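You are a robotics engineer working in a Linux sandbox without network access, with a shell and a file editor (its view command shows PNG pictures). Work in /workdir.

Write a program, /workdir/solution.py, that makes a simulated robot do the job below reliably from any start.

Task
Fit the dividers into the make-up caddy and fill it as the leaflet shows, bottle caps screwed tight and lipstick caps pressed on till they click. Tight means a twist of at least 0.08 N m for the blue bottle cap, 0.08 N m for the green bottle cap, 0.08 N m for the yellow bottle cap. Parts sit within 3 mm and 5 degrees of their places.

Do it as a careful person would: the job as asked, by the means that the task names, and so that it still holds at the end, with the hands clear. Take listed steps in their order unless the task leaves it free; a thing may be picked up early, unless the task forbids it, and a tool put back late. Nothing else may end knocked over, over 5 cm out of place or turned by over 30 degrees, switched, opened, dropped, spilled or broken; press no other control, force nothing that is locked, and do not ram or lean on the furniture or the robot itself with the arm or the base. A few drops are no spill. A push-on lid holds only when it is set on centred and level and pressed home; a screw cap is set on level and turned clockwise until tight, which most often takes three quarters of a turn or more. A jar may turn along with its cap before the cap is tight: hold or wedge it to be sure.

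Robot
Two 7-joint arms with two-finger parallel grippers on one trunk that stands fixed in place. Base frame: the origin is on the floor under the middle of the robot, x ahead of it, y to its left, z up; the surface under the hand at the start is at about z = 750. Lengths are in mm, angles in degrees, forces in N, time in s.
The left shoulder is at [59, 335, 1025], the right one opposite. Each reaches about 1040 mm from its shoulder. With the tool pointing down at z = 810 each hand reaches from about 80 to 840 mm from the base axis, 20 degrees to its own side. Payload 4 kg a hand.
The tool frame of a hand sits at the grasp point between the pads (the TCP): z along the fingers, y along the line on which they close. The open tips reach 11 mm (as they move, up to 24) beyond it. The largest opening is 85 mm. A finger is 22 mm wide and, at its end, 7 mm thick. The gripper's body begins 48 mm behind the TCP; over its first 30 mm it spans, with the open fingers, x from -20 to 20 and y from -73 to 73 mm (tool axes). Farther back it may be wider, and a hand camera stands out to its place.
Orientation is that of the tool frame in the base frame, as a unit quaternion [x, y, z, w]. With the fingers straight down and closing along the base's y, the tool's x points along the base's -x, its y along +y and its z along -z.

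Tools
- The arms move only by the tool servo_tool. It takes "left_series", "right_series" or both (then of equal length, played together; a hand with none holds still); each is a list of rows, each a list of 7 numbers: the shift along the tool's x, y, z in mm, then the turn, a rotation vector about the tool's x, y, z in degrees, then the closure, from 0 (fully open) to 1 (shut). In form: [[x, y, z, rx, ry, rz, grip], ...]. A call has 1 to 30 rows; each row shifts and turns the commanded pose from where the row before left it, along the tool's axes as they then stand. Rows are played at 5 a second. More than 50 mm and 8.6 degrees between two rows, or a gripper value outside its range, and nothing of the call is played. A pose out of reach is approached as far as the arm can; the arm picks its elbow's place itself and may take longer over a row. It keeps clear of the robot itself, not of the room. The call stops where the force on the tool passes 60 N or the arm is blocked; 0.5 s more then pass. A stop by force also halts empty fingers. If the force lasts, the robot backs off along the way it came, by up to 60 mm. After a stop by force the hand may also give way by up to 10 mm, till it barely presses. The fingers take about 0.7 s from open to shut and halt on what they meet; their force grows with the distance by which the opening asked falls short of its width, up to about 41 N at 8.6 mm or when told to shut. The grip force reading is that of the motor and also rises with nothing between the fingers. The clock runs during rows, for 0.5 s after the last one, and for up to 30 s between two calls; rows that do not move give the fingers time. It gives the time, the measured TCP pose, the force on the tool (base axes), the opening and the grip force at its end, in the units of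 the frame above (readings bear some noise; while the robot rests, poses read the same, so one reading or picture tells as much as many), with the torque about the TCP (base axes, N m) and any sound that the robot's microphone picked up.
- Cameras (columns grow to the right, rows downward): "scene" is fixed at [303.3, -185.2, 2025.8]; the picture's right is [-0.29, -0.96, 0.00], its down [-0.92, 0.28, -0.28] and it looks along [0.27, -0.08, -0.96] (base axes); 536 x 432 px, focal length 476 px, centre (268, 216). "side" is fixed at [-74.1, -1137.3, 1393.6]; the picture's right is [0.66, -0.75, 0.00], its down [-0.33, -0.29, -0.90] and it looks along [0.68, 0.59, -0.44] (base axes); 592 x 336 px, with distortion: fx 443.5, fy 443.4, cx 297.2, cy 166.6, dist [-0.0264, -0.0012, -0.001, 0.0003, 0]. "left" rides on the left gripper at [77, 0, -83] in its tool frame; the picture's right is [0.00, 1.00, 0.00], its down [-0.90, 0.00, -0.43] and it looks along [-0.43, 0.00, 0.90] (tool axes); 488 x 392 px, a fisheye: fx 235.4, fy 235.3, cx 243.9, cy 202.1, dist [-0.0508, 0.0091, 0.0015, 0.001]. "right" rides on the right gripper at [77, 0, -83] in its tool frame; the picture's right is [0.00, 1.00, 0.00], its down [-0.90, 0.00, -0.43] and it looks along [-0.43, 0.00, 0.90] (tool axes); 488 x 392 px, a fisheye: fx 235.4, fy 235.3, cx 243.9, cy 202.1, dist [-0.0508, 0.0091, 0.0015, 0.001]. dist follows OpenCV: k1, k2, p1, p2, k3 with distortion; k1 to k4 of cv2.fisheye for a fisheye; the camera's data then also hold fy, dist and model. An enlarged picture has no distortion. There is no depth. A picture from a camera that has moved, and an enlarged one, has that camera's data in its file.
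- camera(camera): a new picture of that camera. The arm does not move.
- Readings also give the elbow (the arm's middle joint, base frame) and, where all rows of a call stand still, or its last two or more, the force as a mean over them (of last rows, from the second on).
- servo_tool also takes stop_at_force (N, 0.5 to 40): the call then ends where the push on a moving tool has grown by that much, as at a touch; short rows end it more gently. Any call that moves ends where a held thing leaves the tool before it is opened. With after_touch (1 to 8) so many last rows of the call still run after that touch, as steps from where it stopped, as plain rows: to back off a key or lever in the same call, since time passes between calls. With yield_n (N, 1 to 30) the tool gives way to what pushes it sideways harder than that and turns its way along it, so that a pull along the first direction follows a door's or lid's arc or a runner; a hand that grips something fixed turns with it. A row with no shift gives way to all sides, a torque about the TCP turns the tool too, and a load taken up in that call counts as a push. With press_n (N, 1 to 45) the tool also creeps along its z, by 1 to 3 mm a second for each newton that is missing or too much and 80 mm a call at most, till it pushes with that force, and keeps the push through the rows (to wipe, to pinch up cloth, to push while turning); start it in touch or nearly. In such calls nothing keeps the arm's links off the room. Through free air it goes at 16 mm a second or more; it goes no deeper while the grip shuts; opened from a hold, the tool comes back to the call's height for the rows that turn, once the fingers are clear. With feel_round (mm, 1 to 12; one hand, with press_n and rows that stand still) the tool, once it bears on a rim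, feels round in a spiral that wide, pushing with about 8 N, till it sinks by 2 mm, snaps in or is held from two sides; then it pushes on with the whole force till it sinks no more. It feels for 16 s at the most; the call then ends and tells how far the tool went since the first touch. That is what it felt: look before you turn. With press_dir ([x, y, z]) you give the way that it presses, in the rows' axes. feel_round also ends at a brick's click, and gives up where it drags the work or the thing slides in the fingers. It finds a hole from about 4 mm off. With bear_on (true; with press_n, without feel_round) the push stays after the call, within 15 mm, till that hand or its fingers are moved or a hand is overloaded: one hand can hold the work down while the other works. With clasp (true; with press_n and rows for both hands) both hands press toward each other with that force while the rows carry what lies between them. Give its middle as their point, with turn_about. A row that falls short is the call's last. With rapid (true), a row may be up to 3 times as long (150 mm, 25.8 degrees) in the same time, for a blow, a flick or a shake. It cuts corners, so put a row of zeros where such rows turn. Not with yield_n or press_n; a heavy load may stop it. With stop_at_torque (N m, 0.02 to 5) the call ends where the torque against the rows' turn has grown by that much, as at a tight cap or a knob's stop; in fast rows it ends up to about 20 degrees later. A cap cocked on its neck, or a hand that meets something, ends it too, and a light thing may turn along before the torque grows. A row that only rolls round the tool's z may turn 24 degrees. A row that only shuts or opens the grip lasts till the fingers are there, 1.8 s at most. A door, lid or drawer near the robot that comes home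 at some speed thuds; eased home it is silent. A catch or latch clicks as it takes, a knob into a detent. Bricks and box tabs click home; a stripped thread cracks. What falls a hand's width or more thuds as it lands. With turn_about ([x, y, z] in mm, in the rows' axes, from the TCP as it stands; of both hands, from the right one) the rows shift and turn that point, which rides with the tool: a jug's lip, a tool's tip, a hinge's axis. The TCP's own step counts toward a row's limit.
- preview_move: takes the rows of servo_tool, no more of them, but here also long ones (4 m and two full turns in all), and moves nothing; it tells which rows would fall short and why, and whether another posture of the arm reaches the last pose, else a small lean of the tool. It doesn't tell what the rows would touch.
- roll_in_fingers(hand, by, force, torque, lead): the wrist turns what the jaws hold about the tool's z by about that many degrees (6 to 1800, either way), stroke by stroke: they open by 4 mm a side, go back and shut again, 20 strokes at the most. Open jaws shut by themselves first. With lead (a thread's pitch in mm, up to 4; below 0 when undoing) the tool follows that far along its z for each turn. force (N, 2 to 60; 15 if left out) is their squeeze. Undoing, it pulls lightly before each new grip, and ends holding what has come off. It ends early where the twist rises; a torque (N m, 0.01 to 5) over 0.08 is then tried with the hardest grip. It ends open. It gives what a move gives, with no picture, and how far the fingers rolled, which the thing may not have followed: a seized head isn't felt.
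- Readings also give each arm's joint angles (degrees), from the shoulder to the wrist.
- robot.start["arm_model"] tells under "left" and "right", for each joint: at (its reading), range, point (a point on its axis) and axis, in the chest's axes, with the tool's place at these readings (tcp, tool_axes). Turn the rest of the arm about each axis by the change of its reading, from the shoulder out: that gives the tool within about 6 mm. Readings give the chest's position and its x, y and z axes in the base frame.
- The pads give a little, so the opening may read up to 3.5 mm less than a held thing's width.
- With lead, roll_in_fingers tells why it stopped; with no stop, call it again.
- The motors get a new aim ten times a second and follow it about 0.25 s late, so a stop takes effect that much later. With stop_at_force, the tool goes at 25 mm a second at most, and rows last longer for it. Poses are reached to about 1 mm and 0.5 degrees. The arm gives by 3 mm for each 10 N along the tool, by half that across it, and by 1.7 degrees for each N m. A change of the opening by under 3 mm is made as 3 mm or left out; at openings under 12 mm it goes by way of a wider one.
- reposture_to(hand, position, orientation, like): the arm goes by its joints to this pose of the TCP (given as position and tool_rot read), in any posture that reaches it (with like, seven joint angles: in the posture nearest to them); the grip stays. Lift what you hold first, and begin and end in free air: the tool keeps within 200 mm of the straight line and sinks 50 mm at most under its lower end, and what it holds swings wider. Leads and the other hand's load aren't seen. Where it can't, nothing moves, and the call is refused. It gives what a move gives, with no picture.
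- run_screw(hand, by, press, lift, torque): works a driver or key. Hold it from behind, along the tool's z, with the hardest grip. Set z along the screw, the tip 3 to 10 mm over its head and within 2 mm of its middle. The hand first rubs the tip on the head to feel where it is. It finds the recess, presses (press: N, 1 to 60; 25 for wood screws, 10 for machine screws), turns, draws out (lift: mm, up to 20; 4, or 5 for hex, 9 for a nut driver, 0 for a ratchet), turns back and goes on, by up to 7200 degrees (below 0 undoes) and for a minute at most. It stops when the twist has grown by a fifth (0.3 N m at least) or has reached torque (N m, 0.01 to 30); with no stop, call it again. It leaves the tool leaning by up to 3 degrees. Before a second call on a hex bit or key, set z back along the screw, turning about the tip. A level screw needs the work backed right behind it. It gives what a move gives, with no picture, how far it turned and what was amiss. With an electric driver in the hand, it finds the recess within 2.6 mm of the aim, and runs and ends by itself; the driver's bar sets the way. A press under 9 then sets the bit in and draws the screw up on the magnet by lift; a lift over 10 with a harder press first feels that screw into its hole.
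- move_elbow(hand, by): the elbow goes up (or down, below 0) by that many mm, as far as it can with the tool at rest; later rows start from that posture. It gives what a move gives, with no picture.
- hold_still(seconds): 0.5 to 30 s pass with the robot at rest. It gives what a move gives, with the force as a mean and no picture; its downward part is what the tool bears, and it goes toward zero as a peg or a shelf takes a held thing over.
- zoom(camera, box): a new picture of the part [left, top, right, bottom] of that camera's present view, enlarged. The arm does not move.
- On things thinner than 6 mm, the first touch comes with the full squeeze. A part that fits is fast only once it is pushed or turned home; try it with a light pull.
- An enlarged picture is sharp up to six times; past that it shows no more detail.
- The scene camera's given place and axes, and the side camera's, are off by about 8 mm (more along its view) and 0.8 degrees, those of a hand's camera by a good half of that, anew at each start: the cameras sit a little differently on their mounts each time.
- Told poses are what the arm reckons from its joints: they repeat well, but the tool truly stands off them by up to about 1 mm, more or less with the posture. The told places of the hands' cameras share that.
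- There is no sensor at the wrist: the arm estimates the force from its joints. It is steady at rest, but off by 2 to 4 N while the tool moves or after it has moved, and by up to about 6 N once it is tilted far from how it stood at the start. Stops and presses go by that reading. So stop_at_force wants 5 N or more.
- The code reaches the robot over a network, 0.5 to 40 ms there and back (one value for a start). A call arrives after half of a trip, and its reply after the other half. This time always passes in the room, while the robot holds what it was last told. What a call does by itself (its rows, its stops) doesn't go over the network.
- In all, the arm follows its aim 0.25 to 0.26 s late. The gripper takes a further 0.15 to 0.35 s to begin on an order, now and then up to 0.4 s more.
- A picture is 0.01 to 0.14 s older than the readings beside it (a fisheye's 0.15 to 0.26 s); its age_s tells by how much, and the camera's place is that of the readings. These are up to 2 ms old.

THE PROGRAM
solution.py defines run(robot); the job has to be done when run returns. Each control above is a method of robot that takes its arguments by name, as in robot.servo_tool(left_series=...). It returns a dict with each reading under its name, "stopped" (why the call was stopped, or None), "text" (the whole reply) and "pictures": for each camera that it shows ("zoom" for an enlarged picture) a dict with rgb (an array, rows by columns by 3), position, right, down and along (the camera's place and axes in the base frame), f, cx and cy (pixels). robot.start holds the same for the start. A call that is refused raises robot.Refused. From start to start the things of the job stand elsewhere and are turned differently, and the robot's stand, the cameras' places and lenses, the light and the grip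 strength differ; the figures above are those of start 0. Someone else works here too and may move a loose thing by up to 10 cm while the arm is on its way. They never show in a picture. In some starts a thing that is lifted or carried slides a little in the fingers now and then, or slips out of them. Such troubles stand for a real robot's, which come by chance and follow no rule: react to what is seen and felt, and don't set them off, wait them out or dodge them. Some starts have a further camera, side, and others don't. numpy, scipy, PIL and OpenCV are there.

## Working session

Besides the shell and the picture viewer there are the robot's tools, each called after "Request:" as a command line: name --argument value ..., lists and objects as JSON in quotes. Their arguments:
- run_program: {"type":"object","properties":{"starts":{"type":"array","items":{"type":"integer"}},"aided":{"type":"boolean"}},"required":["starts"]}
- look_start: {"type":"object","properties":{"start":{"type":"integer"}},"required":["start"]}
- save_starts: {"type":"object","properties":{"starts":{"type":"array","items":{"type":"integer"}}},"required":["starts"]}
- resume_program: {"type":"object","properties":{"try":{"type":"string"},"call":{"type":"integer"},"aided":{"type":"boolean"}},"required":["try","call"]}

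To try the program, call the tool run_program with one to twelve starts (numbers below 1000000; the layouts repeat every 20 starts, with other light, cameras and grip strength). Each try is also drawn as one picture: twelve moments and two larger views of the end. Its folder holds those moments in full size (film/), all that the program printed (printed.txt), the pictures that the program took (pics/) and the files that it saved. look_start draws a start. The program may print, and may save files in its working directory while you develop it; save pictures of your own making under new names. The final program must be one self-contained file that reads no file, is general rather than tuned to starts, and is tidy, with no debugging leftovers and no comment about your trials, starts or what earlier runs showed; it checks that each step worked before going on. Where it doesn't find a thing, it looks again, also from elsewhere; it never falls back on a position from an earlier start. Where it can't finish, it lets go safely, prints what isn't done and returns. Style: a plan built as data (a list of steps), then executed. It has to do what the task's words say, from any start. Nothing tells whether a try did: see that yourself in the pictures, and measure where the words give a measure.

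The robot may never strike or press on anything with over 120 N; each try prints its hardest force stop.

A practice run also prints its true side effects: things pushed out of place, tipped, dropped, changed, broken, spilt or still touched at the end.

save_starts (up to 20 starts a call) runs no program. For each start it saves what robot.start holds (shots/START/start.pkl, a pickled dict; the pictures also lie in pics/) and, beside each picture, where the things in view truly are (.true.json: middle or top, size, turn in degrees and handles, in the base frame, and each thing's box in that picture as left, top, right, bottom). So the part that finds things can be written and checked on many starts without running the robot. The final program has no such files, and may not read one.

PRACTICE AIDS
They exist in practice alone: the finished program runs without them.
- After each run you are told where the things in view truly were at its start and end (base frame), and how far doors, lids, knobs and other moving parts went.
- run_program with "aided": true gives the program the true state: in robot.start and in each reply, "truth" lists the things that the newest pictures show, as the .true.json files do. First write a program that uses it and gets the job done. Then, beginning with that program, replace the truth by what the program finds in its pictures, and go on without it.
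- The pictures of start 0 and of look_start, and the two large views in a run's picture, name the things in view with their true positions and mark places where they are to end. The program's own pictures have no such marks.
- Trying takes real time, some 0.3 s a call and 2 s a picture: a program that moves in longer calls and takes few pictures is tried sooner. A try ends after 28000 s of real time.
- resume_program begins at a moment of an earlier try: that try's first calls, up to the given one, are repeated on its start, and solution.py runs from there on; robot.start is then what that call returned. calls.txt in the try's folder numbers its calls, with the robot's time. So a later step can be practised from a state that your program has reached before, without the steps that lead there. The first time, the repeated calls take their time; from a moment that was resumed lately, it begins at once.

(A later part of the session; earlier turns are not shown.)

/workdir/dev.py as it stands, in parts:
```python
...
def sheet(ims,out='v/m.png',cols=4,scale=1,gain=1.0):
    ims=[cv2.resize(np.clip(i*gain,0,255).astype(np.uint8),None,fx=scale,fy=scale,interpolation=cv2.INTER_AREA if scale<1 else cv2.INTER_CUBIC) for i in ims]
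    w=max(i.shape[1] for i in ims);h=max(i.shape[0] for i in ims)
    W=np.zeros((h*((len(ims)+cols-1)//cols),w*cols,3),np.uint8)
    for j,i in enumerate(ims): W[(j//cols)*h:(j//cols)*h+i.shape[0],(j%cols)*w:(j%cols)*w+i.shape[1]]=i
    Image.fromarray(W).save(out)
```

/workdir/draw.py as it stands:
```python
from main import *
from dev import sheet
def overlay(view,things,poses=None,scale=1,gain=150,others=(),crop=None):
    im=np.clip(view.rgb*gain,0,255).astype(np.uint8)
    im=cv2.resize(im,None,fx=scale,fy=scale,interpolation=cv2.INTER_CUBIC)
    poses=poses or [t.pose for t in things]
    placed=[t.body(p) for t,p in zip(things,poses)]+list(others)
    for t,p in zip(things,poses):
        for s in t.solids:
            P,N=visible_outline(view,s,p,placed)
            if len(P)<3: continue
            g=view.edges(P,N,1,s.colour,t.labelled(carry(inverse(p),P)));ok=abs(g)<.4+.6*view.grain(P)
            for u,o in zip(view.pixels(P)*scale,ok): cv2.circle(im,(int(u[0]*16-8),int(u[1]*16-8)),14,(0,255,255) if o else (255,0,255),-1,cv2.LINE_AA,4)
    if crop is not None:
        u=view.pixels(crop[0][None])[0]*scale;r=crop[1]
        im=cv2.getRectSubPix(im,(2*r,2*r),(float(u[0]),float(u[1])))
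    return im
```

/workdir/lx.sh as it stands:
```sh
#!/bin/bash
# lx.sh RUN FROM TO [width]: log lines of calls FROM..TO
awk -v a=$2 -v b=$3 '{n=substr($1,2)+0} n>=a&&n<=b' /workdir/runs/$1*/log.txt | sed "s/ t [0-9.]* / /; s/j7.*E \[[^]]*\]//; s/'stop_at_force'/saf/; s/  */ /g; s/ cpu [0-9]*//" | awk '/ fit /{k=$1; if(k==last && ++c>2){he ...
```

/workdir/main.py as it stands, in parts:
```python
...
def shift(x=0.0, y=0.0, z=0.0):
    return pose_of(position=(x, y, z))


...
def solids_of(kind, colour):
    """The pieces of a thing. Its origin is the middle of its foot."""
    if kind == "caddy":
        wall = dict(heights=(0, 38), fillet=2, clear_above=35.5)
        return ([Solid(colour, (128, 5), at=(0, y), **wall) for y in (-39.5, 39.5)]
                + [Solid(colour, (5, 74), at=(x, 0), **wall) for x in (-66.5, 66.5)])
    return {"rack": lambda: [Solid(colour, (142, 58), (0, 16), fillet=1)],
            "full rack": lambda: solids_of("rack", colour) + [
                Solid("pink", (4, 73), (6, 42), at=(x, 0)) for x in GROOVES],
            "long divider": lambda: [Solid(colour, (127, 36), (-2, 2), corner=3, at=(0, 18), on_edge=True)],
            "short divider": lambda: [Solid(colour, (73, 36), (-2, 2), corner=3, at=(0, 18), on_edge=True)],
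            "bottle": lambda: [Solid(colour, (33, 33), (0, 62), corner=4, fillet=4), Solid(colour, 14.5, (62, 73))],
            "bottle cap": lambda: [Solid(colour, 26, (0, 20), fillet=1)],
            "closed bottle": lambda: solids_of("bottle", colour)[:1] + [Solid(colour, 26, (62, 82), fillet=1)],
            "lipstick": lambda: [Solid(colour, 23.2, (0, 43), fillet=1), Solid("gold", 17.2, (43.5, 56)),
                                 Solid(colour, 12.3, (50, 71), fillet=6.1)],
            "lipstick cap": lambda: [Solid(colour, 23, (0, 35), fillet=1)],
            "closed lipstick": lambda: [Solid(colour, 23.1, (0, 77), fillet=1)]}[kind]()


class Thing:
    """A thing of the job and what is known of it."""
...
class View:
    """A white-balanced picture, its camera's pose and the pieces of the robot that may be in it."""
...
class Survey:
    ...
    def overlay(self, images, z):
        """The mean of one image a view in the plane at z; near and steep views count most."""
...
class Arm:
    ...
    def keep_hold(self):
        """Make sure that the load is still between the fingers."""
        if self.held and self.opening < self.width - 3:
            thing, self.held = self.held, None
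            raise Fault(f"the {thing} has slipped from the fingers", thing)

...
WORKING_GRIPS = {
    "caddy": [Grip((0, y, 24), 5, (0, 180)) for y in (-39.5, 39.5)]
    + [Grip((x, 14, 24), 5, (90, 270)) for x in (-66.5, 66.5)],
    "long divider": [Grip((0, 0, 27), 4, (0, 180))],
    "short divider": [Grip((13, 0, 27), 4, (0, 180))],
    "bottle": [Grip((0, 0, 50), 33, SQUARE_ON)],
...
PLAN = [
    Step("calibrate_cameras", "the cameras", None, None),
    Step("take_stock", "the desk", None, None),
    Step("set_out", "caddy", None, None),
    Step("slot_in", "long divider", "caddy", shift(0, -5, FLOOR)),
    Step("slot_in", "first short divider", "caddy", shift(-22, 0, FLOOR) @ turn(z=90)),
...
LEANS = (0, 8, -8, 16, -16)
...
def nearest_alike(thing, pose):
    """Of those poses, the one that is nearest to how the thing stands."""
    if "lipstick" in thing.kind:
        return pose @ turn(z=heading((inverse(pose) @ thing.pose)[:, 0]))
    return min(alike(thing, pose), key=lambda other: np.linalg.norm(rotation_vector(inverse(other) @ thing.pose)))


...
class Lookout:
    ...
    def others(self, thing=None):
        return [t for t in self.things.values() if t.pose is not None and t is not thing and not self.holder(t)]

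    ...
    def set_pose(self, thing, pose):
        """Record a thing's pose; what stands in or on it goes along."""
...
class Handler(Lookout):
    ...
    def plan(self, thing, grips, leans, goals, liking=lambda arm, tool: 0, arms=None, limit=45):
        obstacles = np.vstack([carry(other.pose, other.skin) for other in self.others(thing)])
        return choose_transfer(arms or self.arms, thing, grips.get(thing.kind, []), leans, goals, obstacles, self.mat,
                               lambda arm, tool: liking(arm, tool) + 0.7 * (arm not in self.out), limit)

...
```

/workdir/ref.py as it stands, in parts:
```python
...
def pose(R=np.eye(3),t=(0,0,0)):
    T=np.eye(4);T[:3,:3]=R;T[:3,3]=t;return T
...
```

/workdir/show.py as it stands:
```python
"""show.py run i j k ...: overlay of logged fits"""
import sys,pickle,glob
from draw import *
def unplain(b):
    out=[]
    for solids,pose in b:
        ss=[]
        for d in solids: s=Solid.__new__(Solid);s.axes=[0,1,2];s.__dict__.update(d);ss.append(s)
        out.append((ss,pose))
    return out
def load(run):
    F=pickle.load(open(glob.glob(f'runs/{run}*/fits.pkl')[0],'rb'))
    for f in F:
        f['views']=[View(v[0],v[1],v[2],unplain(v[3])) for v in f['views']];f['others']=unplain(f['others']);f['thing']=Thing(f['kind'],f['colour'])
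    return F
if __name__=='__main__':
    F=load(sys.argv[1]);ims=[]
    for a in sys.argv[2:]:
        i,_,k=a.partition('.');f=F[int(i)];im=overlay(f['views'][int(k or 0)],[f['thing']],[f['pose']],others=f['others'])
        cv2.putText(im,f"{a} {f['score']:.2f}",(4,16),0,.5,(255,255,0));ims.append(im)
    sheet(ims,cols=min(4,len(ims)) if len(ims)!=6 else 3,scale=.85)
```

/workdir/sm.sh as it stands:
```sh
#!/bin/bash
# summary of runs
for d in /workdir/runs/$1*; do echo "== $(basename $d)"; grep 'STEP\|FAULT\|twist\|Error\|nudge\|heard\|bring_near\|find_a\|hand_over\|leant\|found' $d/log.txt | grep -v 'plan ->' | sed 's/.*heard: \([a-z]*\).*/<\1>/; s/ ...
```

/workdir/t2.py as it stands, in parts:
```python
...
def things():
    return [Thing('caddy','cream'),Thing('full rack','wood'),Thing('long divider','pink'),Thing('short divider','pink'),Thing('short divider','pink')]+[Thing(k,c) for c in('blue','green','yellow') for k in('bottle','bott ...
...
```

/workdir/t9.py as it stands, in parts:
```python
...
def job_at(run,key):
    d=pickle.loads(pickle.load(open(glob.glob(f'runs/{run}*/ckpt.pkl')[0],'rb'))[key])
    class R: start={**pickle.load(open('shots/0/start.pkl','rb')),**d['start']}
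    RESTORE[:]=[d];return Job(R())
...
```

```bash
cd /workdir; f() { grep -v '^\[[0-9]*\]    [lr] \|plan -> None\|] plan [a-z]' runs/033_start20/log.txt | awk -v a=$1 -v b=$2 '{n=substr($1,2)+0} n>=a&&n<=b' | sed 's/  */ /g; s/moved.*at /at /; s/ cpu.*//; s/lipstick/L/g' | cut -c1-140 | awk '{k=$1 $2 $4; if(k==last && ++c>0){next} if(k!=last)c=0; last=k; print}'; }; f 1750 2040 | grep -v 'put_down\|take\|examine\|orient' | head -50; ./lx.sh 033 1755 1762 170 | grep -v fit; ./lx.sh 033 1357 1362 200 | grep -v fit;  ./lx.sh 033 1371 1383 200 | grep -v fit
```

```text
[1752] fit 404 purple L cap views 1 score 0.88 at [389.8 44.6 857.9] err [ 0.8 -0.4 -0.1] yaw tilt 0.28 0
[1753] fit 407 purple L views 2 score 0.64 at [390.4 45.1 793.5] err [0.4 0.1 0.5] yaw tilt 0.0 0
[1762] STEP purple L++
[1762] inspect purple closed L
[1768] fit 408 cream caddy views 2 score 0.82 at [366. 2.5 769. ] err [-0. 0.5 0. ] yaw 0.27 tilt 0.0 0
[1768] fit 409 purple closed L views 2 score 0.64 at [390.4 43.6 793.5] err [ 0.4 -0.4 0.5] yaw tilt 0.0 0
[1768] nudge purple closed L
[1770] find_again purple closed L
[1780] found 15 purple closed L score 0.6 at [380.3 38.8 798.5] tilt 20.79 true ([390.0, 44.0, 793.0], 0)
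[1780] find_all purple closed L
[1822] found 16 wood full rack score 0.4 at [754.7 199.5 775.3] tilt 0.21 true None
[1822] found 17 purple closed L score 0.56 at [380.3 39. 798.4] tilt 20.27 true ([390.0, 44.0, 793.0], 0)
[1831] found 18 purple closed L score 0.62 at [381.4 41.6 798.5] tilt 16.42 true ([390.0, 44.0, 793.0], 0)
[1831] STEP purple L+++
[1840] fit 416 purple closed L views 3 score 0.58 at [380.2 44.3 795. ] err [-9.8 0.3 2. ] yaw tilt 15.97 0
[1840] FAULT the purple closed L is not where it was
[1842] find_again purple closed L
[1851] found 19 purple closed L score 0.58 at [385.8 34.8 798.6] tilt 17.69 true ([390.0, 44.0, 793.0], 0)
[1851] find_all purple closed L
[1891] found 20 wood full rack score 0.41 at [754.7 199.4 775.1] tilt 0.22 true None
[1891] found 21 purple closed L score 0.53 at [385.9 34.8 798.6] tilt 17.61 true ([390.0, 44.0, 793.0], 0)
[1900] found 22 purple closed L score 0.46 at [383. 36.8 798.9] tilt 18.08 true ([390.0, 44.0, 793.0], 0)
[1900] STEP purple L++++
[1909] fit 419 purple closed L views 3 score 0.6 at [387. 36.3 794.8] err [-3. -7.7 1.8] yaw tilt 13.35 0
[1909] plan -> ('left', 'lean', 12, 'twist', -9, 41)
[1913] fit 423 purple closed L views 1 score 0.39 at [389.1 36.4 794.8] err [-0.9 -7.6 1.8] yaw tilt 13.27 0
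[1913] FAULT the purple closed L is not where it was
[1915] find_again purple closed L
[1925] found 23 purple closed L score 0.48 at [392.3 48.2 796.6] tilt 7.87 true ([390.0, 44.0, 793.0], 0)
[1925] find_all purple closed L
[1965] found 24 wood full rack score 0.41 at [754.8 199.2 774.9] tilt 0.23 true None
[1965] found 25 purple closed L score 0.48 at [391.9 48.8 796.3] tilt 8.77 true ([390.0, 44.0, 793.0], 0)
[1974] found 26 purple closed L score 0.53 at [382.8 51.8 798.8] tilt 19.34 true ([390.0, 44.0, 793.0], 0)
[1974] STEP purple L+++++
[1983] fit 424 purple closed L views 3 score 0.72 at [390.3 43.8 792.9] err [ 0.3 -0.2 -0.1] yaw tilt 0.18 0
[1983] plan -> ('left', 'lean', 0, 'twist', 75, 41)
[1987] fit 428 purple closed L views 1 score 0.85 at [390.5 44.1 792.9] err [ 0.5 0.1 -0.1] yaw tilt 0.15 0
[1994] fit 429 purple closed L views 1 score 0.91 at [333.3 46.6 895.7] err [ 0.3 -0.4 -0.3] yaw tilt 0.51 1
[1995] fit 432 cream caddy views 1 score 0.75 at [366.9 1.4 769. ] err [ 0.9 -0.6 0. ] yaw 0.95 tilt 0.0 0
[1998] fit 433 purple closed L views 1 score 0.81 at [388.8 44.6 839.9] err [-0.2 -0.4 -0.1] yaw tilt 0.14 0
[1999] fit 436 cream caddy views 2 score 0.79 at [366. 0.6 769. ] err [ 0. -1.4 0. ] yaw 0.45 tilt 0.0 0
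[2004] inspect purple closed L
[2010] fit 437 cream caddy views 2 score 0.88 at [366. 1.8 769. ] err [-0. -0.2 0. ] yaw 0.3 tilt 0.0 0
[2010] fit 438 purple closed L views 2 score 0.66 at [388.4 44.7 793.5] err [ 0.4 -0.3 0.5] yaw tilt 0.0 0
[2010] STEP all parts
[2010] inspect blue closed bottle green closed bottle yellow closed bottle
[2016] fit 445 cream caddy views 2 score 0.86 at [365.9 1.5 769. ] err [-0.1 -0.5 0. ] yaw 0.39 tilt 0.0 0
[2016] fit 446 blue closed bottle views 2 score 0.78 at [346.8 -44. 794.5] err [-1.2 -1. 0.5] yaw 2.15 tilt 0.0 0
[2016] fit 453 green closed bottle views 2 score 0.63 at [347.2 1.7 794.5] err [-1.8 -0.3 0.5] yaw 0.6 tilt 0.0 0
[2016] fit 467 yellow closed bottle views 2 score 0.9 at [350. 45.9 794.5] err [-0. -0.1 0.5] yaw 0.64 tilt 0.0 0
[1755] l 2 [391. 45.1 877.2] F [ 0.6 -0.2 -0.3] Mz 0.17 w 22.3 23.6 
[1756] l 2 [391.2 44.5 876.9] F [ 1.2 -0.5 -0.4] Mz 0.07 w 22.3 23.6 
[1757] l 10 {saf: 10} [390.4 44.5 846.8] F [1.1 0. 0.1] Mz 0.15 w 22.3 24.0 
[1758] l 7 {saf: 7} [391.5 44.9 842.5] F [ 0.2 -0.4 1.8] Mz 0.07 w 22.3 23.6 stopped in row 7 (left hand): touch
[1759] l 5 {'press_n': 12} [391.8 44.1 841. ] F [-1.3 1.5 12.6] Mz 0.08 w 22.3 23.8 heard: snap
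[1760] l 1 [391.8 44. 841.2] F [ 0.2 -0.3 -0.6] Mz -0.01 w 34.4 0.1 
[1761] l 4 [391.3 45.1 867.6] F [ 0.7 -0.2 -0.3] Mz 0.09 w 34.4 0.0 
[1762] l 2 [392.3 43.8 873.7] F [ 0.5 -1. -0.4] Mz 0.18 w 34.4 0.2 
[1762] STEP purple lipstick++
[1762] inspect purple closed lipstick
[1357] r 2 [388.5 0.1 877.9] F [-0.8 1.4 1.3] Mz -0.07 w 21.1 23.6 
[1358] r 11 {saf: 10} [389.3 1. 870.3] F [-3.2 -0.7 3.4] Mz -0.09 w 21.1 23.6 stopped in row 7 (right hand): touch
[1359] r 5 {'press_n': 10, 'feel_round': 3} [385.5 0.6 870.3] F [-0.2 -0.8 8.1] Mz -0.14 w 21.1 23.6 the right tool went since the first touch: [-3.4, -0.1, 0.2]
[1359] FAULT the orange lipstick cap does not go on
[1361] r 4 [384.9 0. 897.3] F [-1.7 0.7 -1. ] Mz -0.02 w 21.1 23.2 
[1362] r 2 [385.8 1.1 901.9] F [0. 0.1 0.9] Mz -0.22 w 21.1 23.3 
[1362] STEP orange lipstick cap++
[1371] r 2 [387.3 0.4 876.9] F [-1.8 -1.1 1.3] Mz -0.09 w 21.1 23.2 
[1372] r 2 [388.8 0.2 877.9] F [-1.6 -0.8 -0.4] Mz 0.04 w 21.1 23.0 
[1373] r 2 [387.6 0.9 877.3] F [-0.6 0. 2.1] Mz -0.01 w 21.1 23.5 
[1374] r 10 {saf: 10} [388. 1. 870.4] F [-0.7 0. 4.1] Mz 0.0 w 21.1 23.2 stopped in row 6 (right hand): touch
[1375] r 5 {'press_n': 10, 'feel_round': 3} [386.9 0.2 870.1] F [0.3 1.3 9.9] Mz -0.06 w 21.1 23.5 the right tool went since the first touch: [-1.2, -1.3, -0.1]
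[1375] FAULT the orange lipstick cap does not go on
[1377] r 4 [386.6 -1.9 898.1] F [0.9 1.1 0.2] Mz -0.08 w 21.1 23.1 
[1378] r 2 [386.6 -0.8 901.2] F [-0.2 1.7 -0.6] Mz -0.07 w 21.1 23.4 
[1379] r 8 [ 364.6 -169.6 902.1] F [-2. -0.6 1.8] Mz 0.05 w 21.1 23.1 
[1380] r 30 {saf: 7} [ 364.4 -169.7 814.4] F [-1.2 -0.6 1.4] Mz -0.08 w 21.1 24.0 
[1381] r 15 {saf: 7} [ 364.2 -169.5 791.8] F [-0.8 -0.5 1. ] Mz -0.11 w 21.1 23.4 stopped in row 10 (right hand): touch
[1382] r 1 [ 364.1 -169.6 791.7] F [-0.7 0. 0.4] Mz -0.11 w 33.6 0.0 
[1383] r 8 [ 364.2 -169.1 873.5] F [-1.7 0.9 -0.1] Mz -0.15 w 33.6 0.0 
[1383] STEP orange lipstick cap+++
[1383] examine orange lipstick cap
[1383] orient orange lipstick cap
```

```bash
cd /workdir; ./sm.sh 033 | sed 's/has slipped from the fingers/slip/g; s/{[^}]*}//g' | head -c 1100; echo; for r in 033_start20 032_start20 032_start26 032_start23; do echo $r; grep -B1 'DROP' runs/$r/log.txt | grep -v '^--' | paste - - | sed 's/.* t [0-9.]* \(\[[^]]*\]\).*DROP/\1/' | head -4 | tr '\n' ';'; echo; done; ls runs/033_start20; cat runs/033_start20/printed.txt | head -3
```

```text
== 033_start20
[191] blueB bring_near bring_near bring_near [298] greenB <thud> [308] FAULT greenB slip find_again  [320] greenB+ bring_near bring_near [400] yellowB <thud> [410] FAULT yellowB slip find_again  [422] yellowB+ [458] blueB cap [471] FAULT blueB cap slip find_again  [483] blueB cap+ ~.. ~0.43 ~0.24 [583] blueB+ nudge nudge [627] greenB cap <thud> [641] FAULT greenB cap slip find_again  [653] greenB cap+ ~.. ~-0.12 ~0.16 ~0.31 ~0.15 ~0.39 [754] greenB++ nudge [778] yellowB cap bring_near <thud> [792] FAULT yellowB cap slip find_again  [804] yellowB cap+ bring_near ~.. ~0.23 ~0.1 ~0.46 [914] yellowB++ nudge [940] redL <thud> [951] FAULT redL slip find_again  [963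] redL+ bring_near [1016] orangeL <thud> [1026] FAULT orangeL slip find_again  [1038] orangeL+ [1074] purpleL bring_near [1085] FAULT purpleL slip find_again  find_all [1137] found 8 wood full rack score 0.36 at [754.5 199.2 776.1] tilt 0.47 true None   [1147] purpleL+ bring_near [1199] redL cap <thud> [1212] FAULT redL cap slip find_again  [1224] redL cap+ <snap> [1260] redL++ nudge [1284] orangeL cap <thud> [1297
033_start20
[ 432.5 -165.9  925.9] green bottle row 9;[634.3 -75.3 925.3] yellow bottle row 3;[ 695.2 -151.   890.8] blue bottle cap row 2;[540.2 149.4 891. ] green bottle cap row 3;
032_start20
[462.1  -7.2 900.1] cream caddy row 5;[ 653.4 -234.7  925.2] blue bottle row 6;
032_start26
[580.7 -39.5 899.9] cream caddy row 5;[ 446.2 -131.6  926.6] blue bottle row 6;[ 565.7 -130.1  916.5] green bottle row 8;[396.5 -72.2 925.8] yellow bottle row 10;
032_start23
[459.2 -13.6 899.8] cream caddy row 5;[551.4  23.4 925.8] blue bottle row 6;[553.1  81.5 900.9] green bottle row 8;[ 405.4 -104.9  925.4] yellow bottle row 10;
calls.txt
ckpt.pkl
film
film.png
finds.pkl
fits.pkl
log.txt
marks.pkl
pics
printed.txt
solution.py
green bottle: the green bottle has slipped from the fingers
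yellow bottle: the yellow bottle has slipped from the fingers
blue bottle cap: the blue bottle cap has slipped from the fingers
```

```bash
cd /workdir; cat > shm.py <<'E'
"""shm.py run i...: marks pictures"""
from show import *
M=pickle.load(open(glob.glob(f'runs/{sys.argv[1]}*/marks.pkl')[0],'rb'));ims=[]
for a in sys.argv[2:]:
    f=M[int(a)];v=f['views'][-1];v=View(v[0],v[1],v[2],unplain(v[3]));t=Thing(f['kind'],f['colour'])
    im=overlay(v,[t],[f['pose']],gain=190,others=unplain(f['others']));cv2.putText(im,a,(4,16),0,.5,(255,255,0));ims.append(im)
sheet(ims,cols=min(4,len(ims)),scale=.8)
E
python3 shm.py 033 9 10 12 13; grep -h 'marks.*cap' runs/03*/log.txt runs/029*/log.txt | grep 'true \(8\|9\)[0-9]' | sed 's/.*marks [0-9]* //; s/tilt.*//' | sort | tr '\n' ';'; cat > t11.py <<'E'
from t9 import *
job=job_at('033','purple lipstick++');t=job.things['purple lipstick'];print(t.centre,t.kind)
job.set_pose(t,shift(390.4,43.6,758))
st=[s for s in PLAN if s.part=='purple lipstick'][0]
g=nearest_alike(t,job.caddy.pose@st.place);print(g[:3,3])
for lim in (45,100,400): print(lim,job.plan(t,WORKING_GRIPS,LEANS[:3],[g],limit=lim) is not None)
for o in job.others(t): print(o,o.centre)
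E
python3 t11.py
```

```text
blue bottle cap [-0.199, 0.15] ;green bottle cap [0.15, -0.148] ;orange lipstick cap [0.15, -0.089] ;orange lipstick cap [0.15, -0.121] ;orange lipstick cap [0.15, 0.064] ;orange lipstick cap [0.15, 0.095] ;purple lipstick cap [0.089, 0.15] ;purple lipstick cap [0.094, 0.15] ;purple lipstick cap [0.099, 0.15] ;purple lipstick cap [0.15, 0.088] ;purple lipstick cap [0.15, 1.287] ;purple lipstick cap [0.709, 0.15] ;purple lipstick cap [0.888, 0.15] ;purple lipstick cap [0.901, 0.15] ;purple lipstick cap [1.308, 0.15] ;red lipstick cap [0.15, 0.15] ;[390.4  45.1 796.5] closed lipstick
[388.4  45.2 758. ]
45 True
100 True
400 True
cream caddy [365.9   1.4 769. ]
wood rack [754.4 199.2 764. ]
pink long divider [370.9   1.5 776.9]
pink short divider [366.  -20.7 776.3]
pink short divider [366.7  22.9 776.9]
blue closed bottle [348.5 -41.7 799. ]
green closed bottle [349.2   1.8 799. ]
yellow closed bottle [350.2  45.6 799. ]
red closed lipstick [387.1 -44.  796.5]
orange closed lipstick [388.4   0.9 796.5]
```

View /workdir/v/m.png

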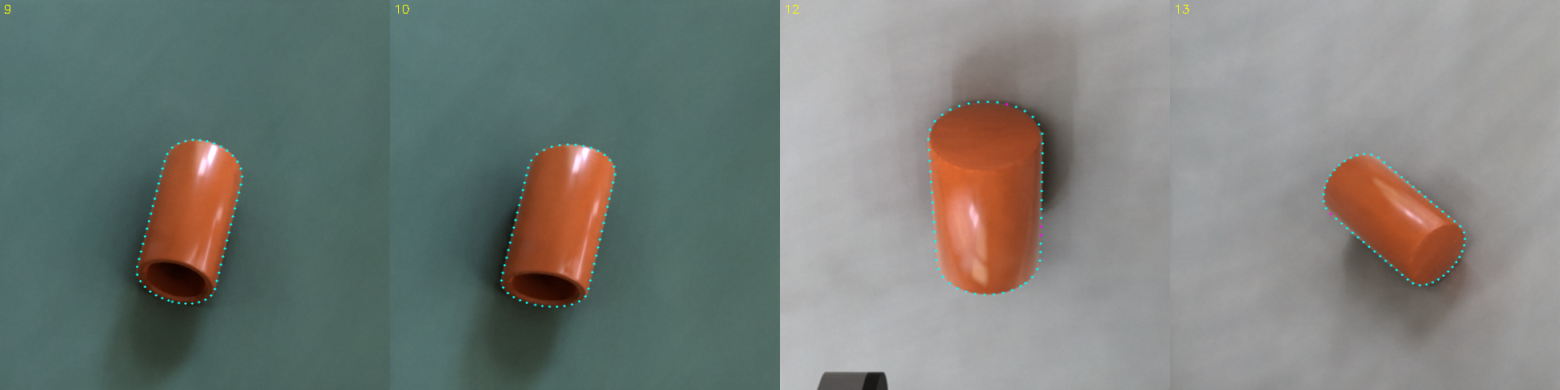

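```bash
cd /workdir; ls; wc -l src/*; cat mk.sh; cat src/a_geometry.py
```

```text
__pycache__
base.py
cal.pkl
cal2.pkl
col.py
dev.py
dims.py
draw.py
drop.py
e1.py
ed.py
ev1.py
ev2.py
ev3.py
fing.py
fnd.py
lg.py
lx.sh
main.py
mk.sh
mkr.py
mont.py
pics
rect.py
ref.py
refit.py
runs
sh2.py
shm.py
shots
show.py
slides.py
sm.sh
solution.py
src
src_bak1
src_bak2
src_bak3
start0
t1.py
t10.py
t11.py
t2.py
t3.py
t4.py
t5.py
t6.py
t7.py
t8.py
t9.py
tail.py
tr.py
tro.py
v
x1.py
  277 src/a_geometry.py
  236 src/b_vision.py
  169 src/c_search.py
  235 src/d_arm.py
  102 src/e_grasp.py
  663 src/f_job.py
 1682 total
#!/bin/bash
# mk.sh [dev tail]: build main.py from src/, and solution.py from it
cd /workdir && cat src/[a-z]_*.py > main.py && cat main.py $1 > solution.py
"""Fit out and fill the make-up caddy with a two-armed robot.

The hand cameras are calibrated on the robot's own fingers. Things are found by colour and
measured by fitting their outlines in several pictures. PLAN lists the steps; each is carried
out, checked with the cameras and, if need be, tried again. Units: mm, degrees, N, N m.
"""
import functools
import itertools
import re
from collections import Counter, namedtuple

import cv2
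import numpy as np
from numpy.lib.stride_tricks import sliding_window_view
from scipy.ndimage import gaussian_filter1d
from scipy.spatial.transform import Rotation

DESK_Z, MAT_Z = 750.0, 756.0
GROOVES = (-48, 0, 48)  # along the rack
UP = np.array([0.0, 0.0, 1.0])


# ------------------------------------------------------------------ poses (4 x 4 matrices)

def pose_of(rotation=np.eye(3), position=(0, 0, 0)):
    pose = np.eye(4)
    pose[:3, :3], pose[:3, 3] = rotation, position
    return pose


def shift(x=0.0, y=0.0, z=0.0):
    return pose_of(position=(x, y, z))


def turn(x=0.0, y=0.0, z=0.0):
    return pose_of(Rotation.from_rotvec([x, y, z], degrees=True).as_matrix())


def inverse(pose):
    return pose_of(pose[:3, :3].T, -pose[:3, :3].T @ pose[:3, 3])


def carry(pose, points):
    return np.asarray(points, float) @ pose[:3, :3].T + pose[:3, 3]


def rotation_vector(pose):
    return Rotation.from_matrix(pose[:3, :3]).as_rotvec(degrees=True)


def unit(vectors):
    return vectors / (np.linalg.norm(vectors, axis=-1, keepdims=True) + 1e-12)


def heading(vector):
    return np.degrees(np.arctan2(vector[1], vector[0]))


def level(angle):
    return np.array([np.cos(np.radians(angle)), np.sin(np.radians(angle)), 0.0])


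def angle_between(a, b):
    return np.degrees(np.arccos(np.clip(unit(a) @ unit(b), -1, 1)))


def swing_between(a, b):
    """The rotation vector that turns one direction straight into another."""
    return unit(np.cross(a, b)) * angle_between(a, b)


def wrap(angle, period=360):
    return (angle + period / 2) % period - period / 2


# ------------------------------------------------------------------ shapes

class Solid:
    """A convex piece of one colour: a block with rounded corners and edges, or a cylinder."""

    FACES = unit(np.array([level(a) for a in range(0, 360, 45)] + [UP, -UP]))
    SPACING = 2.0

    def __init__(self, colour, size, heights, corner=0.0, fillet=0.0, at=(0, 0), clear_above=-np.inf, on_edge=False):
        if np.isscalar(size):
            size, corner = (size, size), size / 2
        self.colour, self.clear_above = colour, clear_above
        self.axes = [0, 2, 1] if on_edge else [0, 1, 2]
        arc = np.linspace(0, np.pi / 2, 9 if corner else 2)
        bend = np.linspace(0, np.pi / 2, 4 if fillet else 1)
        corner = max(corner, fillet)
        points = []
        for sx, sy, b in itertools.product((1, -1), (1, -1), bend):
            radius, rise = corner - fillet * (1 - np.cos(b)), fillet * (1 - np.sin(b))
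            x = at[0] + sx * (size[0] / 2 - corner + radius * np.cos(arc))
            y = at[1] + sy * (size[1] / 2 - corner + radius * np.sin(arc))
            for z in (heights[0] + rise, heights[1] - rise):
                points.append(np.c_[x, y, np.full(len(arc), z)])
        self.points = np.unique(np.vstack(points).round(4), axis=0)[:, self.axes]
        self.middle = np.array([at[0], at[1], np.mean(heights)])[self.axes]
        self.half, self.corner = np.array([*size, heights[1] - heights[0]]) / 2, corner
        self.limits = (self.points @ self.FACES.T).max(0)

    def outline(self, eye):
        """Points along the silhouette as seen from eye, and its outward normals there."""
        rays = self.points - eye
        ahead = unit(self.middle - eye)
        across = unit(np.cross(ahead, np.eye(3)[np.argmin(abs(ahead))]))
        flat = rays @ np.c_[across, np.cross(ahead, across)] / np.maximum(rays @ ahead, 1)[:, None]
        ring = self.points[cv2.convexHull(flat.astype(np.float32), returnPoints=False).ravel()]
        sides = np.roll(ring, -1, 0) - ring
        normals = np.cross(sides, unit(ring - eye))
        lengths = np.linalg.norm(normals, axis=1)
        normals = unit(normals) * np.sign(np.sum(normals * (ring - self.middle), 1))[:, None]
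        ends = np.cumsum(lengths)
        marks = np.arange(self.SPACING / 2, ends[-1], self.SPACING)
        k = np.searchsorted(ends, marks)
        points = ring[k] + sides[k] * (1 - (ends[k] - marks) / lengths[k])[:, None]
        clear = points[:, 2] > self.clear_above
        return points[clear], normals[k][clear]

    def distance(self, points):
        """Distance of points from the surface, below zero inside."""
        beyond = abs(points - self.middle)[:, self.axes] - self.half
        flat = beyond[:, :2] + self.corner
        side = np.linalg.norm(flat.clip(0), axis=1) + flat.max(1).clip(max=0) - self.corner
        both = np.c_[side, beyond[:, 2]]
        return np.linalg.norm(both.clip(0), axis=1) + both.max(1).clip(max=0)


def blocked(solids, pose, eye, points, reach=0.995):
    """Whether the rays from eye meet any of these pieces within reach times the way to the points."""
    if not solids:
        return np.zeros(len(points), bool)
    faces = Solid.FACES @ pose[:3, :3].T
    rate = (faces @ (points - eye).T + 1e-9)[:, None]
    room = np.array([solid.limits for solid in solids]) - faces @ (eye - pose[:3, 3])
    when = room.T[:, :, None] / rate
    enter, leave = np.where(rate < 0, when, 0).max(0), np.where(rate > 0, when, reach).min(0)
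    return np.any(enter < leave.clip(max=reach), 0)


class FingerEdges:
    """Straight edges of the open gripper that its camera sees against the desk (tool frame)."""

    colour = "black"
    # from, to, outward, number of samples; the other finger is the mirror image
    EDGES = [((6, 42.66, 11), (-6, 42.66, 11), (0, -1, 0), 10),
             ((-11, 42.66, 5), (-11, 42.66, -24.5), (0, -1, 0), 16),
             ((-11, 43.66, -26.47), (-11, 46.16, -26.47), (0, 0, -1), 4),
             ((9.82, 44.16, 9.17), (9.82, 47.66, 9.17), (0, 0, 1), 4),
             ((10.01, 8.9, -48.45), (10.01, 16, -48.45), (0, 0, 1), 8),
             ((10.01, 1.98, -50.05), (10.01, 6.72, -48.77), (0, 0, 1), 6)]
    FINE_EDGES = [((11, 44.25, 5), (11, 44.25, -24.5), (0, 1, 0), 12),
                  ((11, 44.96, -26.47), (11, 48.16, -26.47), (0, 0, 1), 4)]

    def __init__(self, fine):
        rows = [np.array([point, np.subtract(b, a), out]) * [1, side, 1]
                for side in (1, -1) for a, b, out, n in self.EDGES + self.FINE_EDGES * fine
                for point in np.linspace(a, b, n)]
        self.points, self.along, self.outward = np.array(rows).transpose(1, 0, 2)

    def outline(self, eye):
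        normals = unit(np.cross(self.along, self.points - eye))
        return self.points, normals * np.sign(np.sum(normals * self.outward, 1))[:, None]


def fingertip(opening):
    """How far the fingertips reach beyond the TCP."""
    return np.sqrt(57.49 ** 2 - (37 - (85.4 - opening) / 2) ** 2) - 33


@functools.cache
def hand_solids(opening):
    """The gripper, its camera and the wrist in the tool frame; the camera comes last."""
    tip, inner = fingertip(opening), opening / 2
    solids = [Solid("black", (40, 76), (-80, -48.5)), Solid("black", 92, (-310, -80)),
              Solid("black", (28, 50), (-125, -80), at=(-44, 0))]
    for side in (1, -1):
        pad = sorted((side * inner, side * (inner + 7)))
        solids += [Solid("black", (22, 12), pad, corner=5, at=(0, tip - 6), on_edge=True),
                   Solid("black", (22, 13), (tip - 37.5, tip - 5.5), at=(0, side * (inner + 6.5))),
                   Solid("black", (36, 30), (tip - 60, tip - 37.5), at=(0, side * (inner + 15))),
                   Solid("black", (40, 34), (-100, tip - 60), at=(0, side * (max(inner, 20) + 17)))]
    return solids + [Solid("black", (62, 46), (-190, -75), at=(76, 0))]


def solids_of(kind, colour):
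    """The pieces of a thing. Its origin is the middle of its foot."""
    if kind == "caddy":
        wall = dict(heights=(0, 38), fillet=2, clear_above=35.5)
        return ([Solid(colour, (128, 5), at=(0, y), **wall) for y in (-39.5, 39.5)]
                + [Solid(colour, (5, 74), at=(x, 0), **wall) for x in (-66.5, 66.5)])
    return {"rack": lambda: [Solid(colour, (142, 58), (0, 16), fillet=1)],
            "full rack": lambda: solids_of("rack", colour) + [
                Solid("pink", (4, 73), (6, 42), at=(x, 0)) for x in GROOVES],
            "long divider": lambda: [Solid(colour, (127, 36), (-2, 2), corner=3, at=(0, 18), on_edge=True)],
            "short divider": lambda: [Solid(colour, (73, 36), (-2, 2), corner=3, at=(0, 18), on_edge=True)],
            "bottle": lambda: [Solid(colour, (33, 33), (0, 62), corner=4, fillet=4), Solid(colour, 14.5, (62, 73))],
            "bottle cap": lambda: [Solid(colour, 26, (0, 20), fillet=1)],
            "closed bottle": lambda: solids_of("bottle", colour)[:1] + [Solid(colour, 26, (62, 82), fillet=1)],
            "lipstick": lambda: [Solid(colour, 23.2, (0, 43), fillet=1), Solid("gold", 17.2, (43.5, 56)),
                                 Solid(colour, 12.3, (50, 71), fillet=6.1)],
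            "lipstick cap": lambda: [Solid(colour, 23, (0, 35), fillet=1)],
            "closed lipstick": lambda: [Solid(colour, 23.1, (0, 77), fillet=1)]}[kind]()


class Thing:
    """A thing of the job and what is known of it."""

    def __init__(self, kind, colour, solids=None):
        self.colour = colour
        self.become(kind, solids)
        self.pose, self.refuted = None, []  # refuted: poses in which a close-up did not show it
        self.steady = False  # it stands on level ground
        self.checked = False  # it has been seen closely enough to be taken
        self.base, self.place = None, None  # what it has been put in or on, and its pose in that thing's frame

    def become(self, kind, solids=None):
        self.kind, self.solids = kind, solids or solids_of(kind, self.colour)
        points = np.vstack([solid.points for solid in self.solids])
        self.size = np.ptp(points, axis=0)
        self.middle = np.array([0, 0, self.size[2] / 2])
        self.corners = np.array(list(itertools.product(*zip(points.min(0), points.max(0)))))
        self.__dict__.pop("skin", None)

    def __str__(self):
        return f"{self.colour} {self.kind}"

    @property
    def centre(self):
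        return carry(self.pose, self.middle)

    @property
    def tilt(self):
        return angle_between(self.pose[:3, 2], UP)

    def body(self, pose=None):
        return self.solids, self.pose if pose is None else pose

    def flipped(self):
        """The change of pose that turns it upside down and leaves its main piece in its place."""
        return shift(*self.solids[0].middle) @ turn(x=180) @ shift(*-self.solids[0].middle)

    def levelled(self):
        """Its attitude on the nearest of its flat sides, or lying level if it is round."""
        up = self.pose[2, :3]
        side = up * (abs(up) == abs(up).max())
        if self.solids[0].corner > 10 and not side[2]:
            side = up * (1, 1, 0)
        return turn(*swing_between(self.pose[:3, :3] @ side, UP)) @ pose_of(self.pose[:3, :3])

    def rested(self, attitude, height):
        """Its pose in that attitude, above the origin, with its lowest point at that height."""
        centred = attitude @ shift(*-self.middle)
        return shift(z=height - self.lowest(centred)) @ centred

    def labelled(self, local):
        """Which points, in its own frame, lie at the height of its white labels."""
        return (abs(local[:, 2] - 45) < 11) & self.kind.endswith("bottle")

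    def distance(self, local):
        return np.min([solid.distance(local) for solid in self.solids], 0)

    def skin(self):
        """Points all over its surface, in its own frame."""
        axes = [np.linspace(a, b, int((b - a) / 2.5) + 2) for a, b in zip(self.corners[0], self.corners[-1])]
        points = np.stack(np.meshgrid(*axes), -1).reshape(-1, 3)
        return points[abs(self.distance(points) + 1) < 1.5]

    def gap(self, point):
        """How far a point in the room is from its surface, below zero inside."""
        return self.distance(carry(inverse(self.pose), [point]))[0]

    def lowest(self, pose):
        return min(carry(pose, solid.points)[:, 2].min() for solid in self.solids)
```

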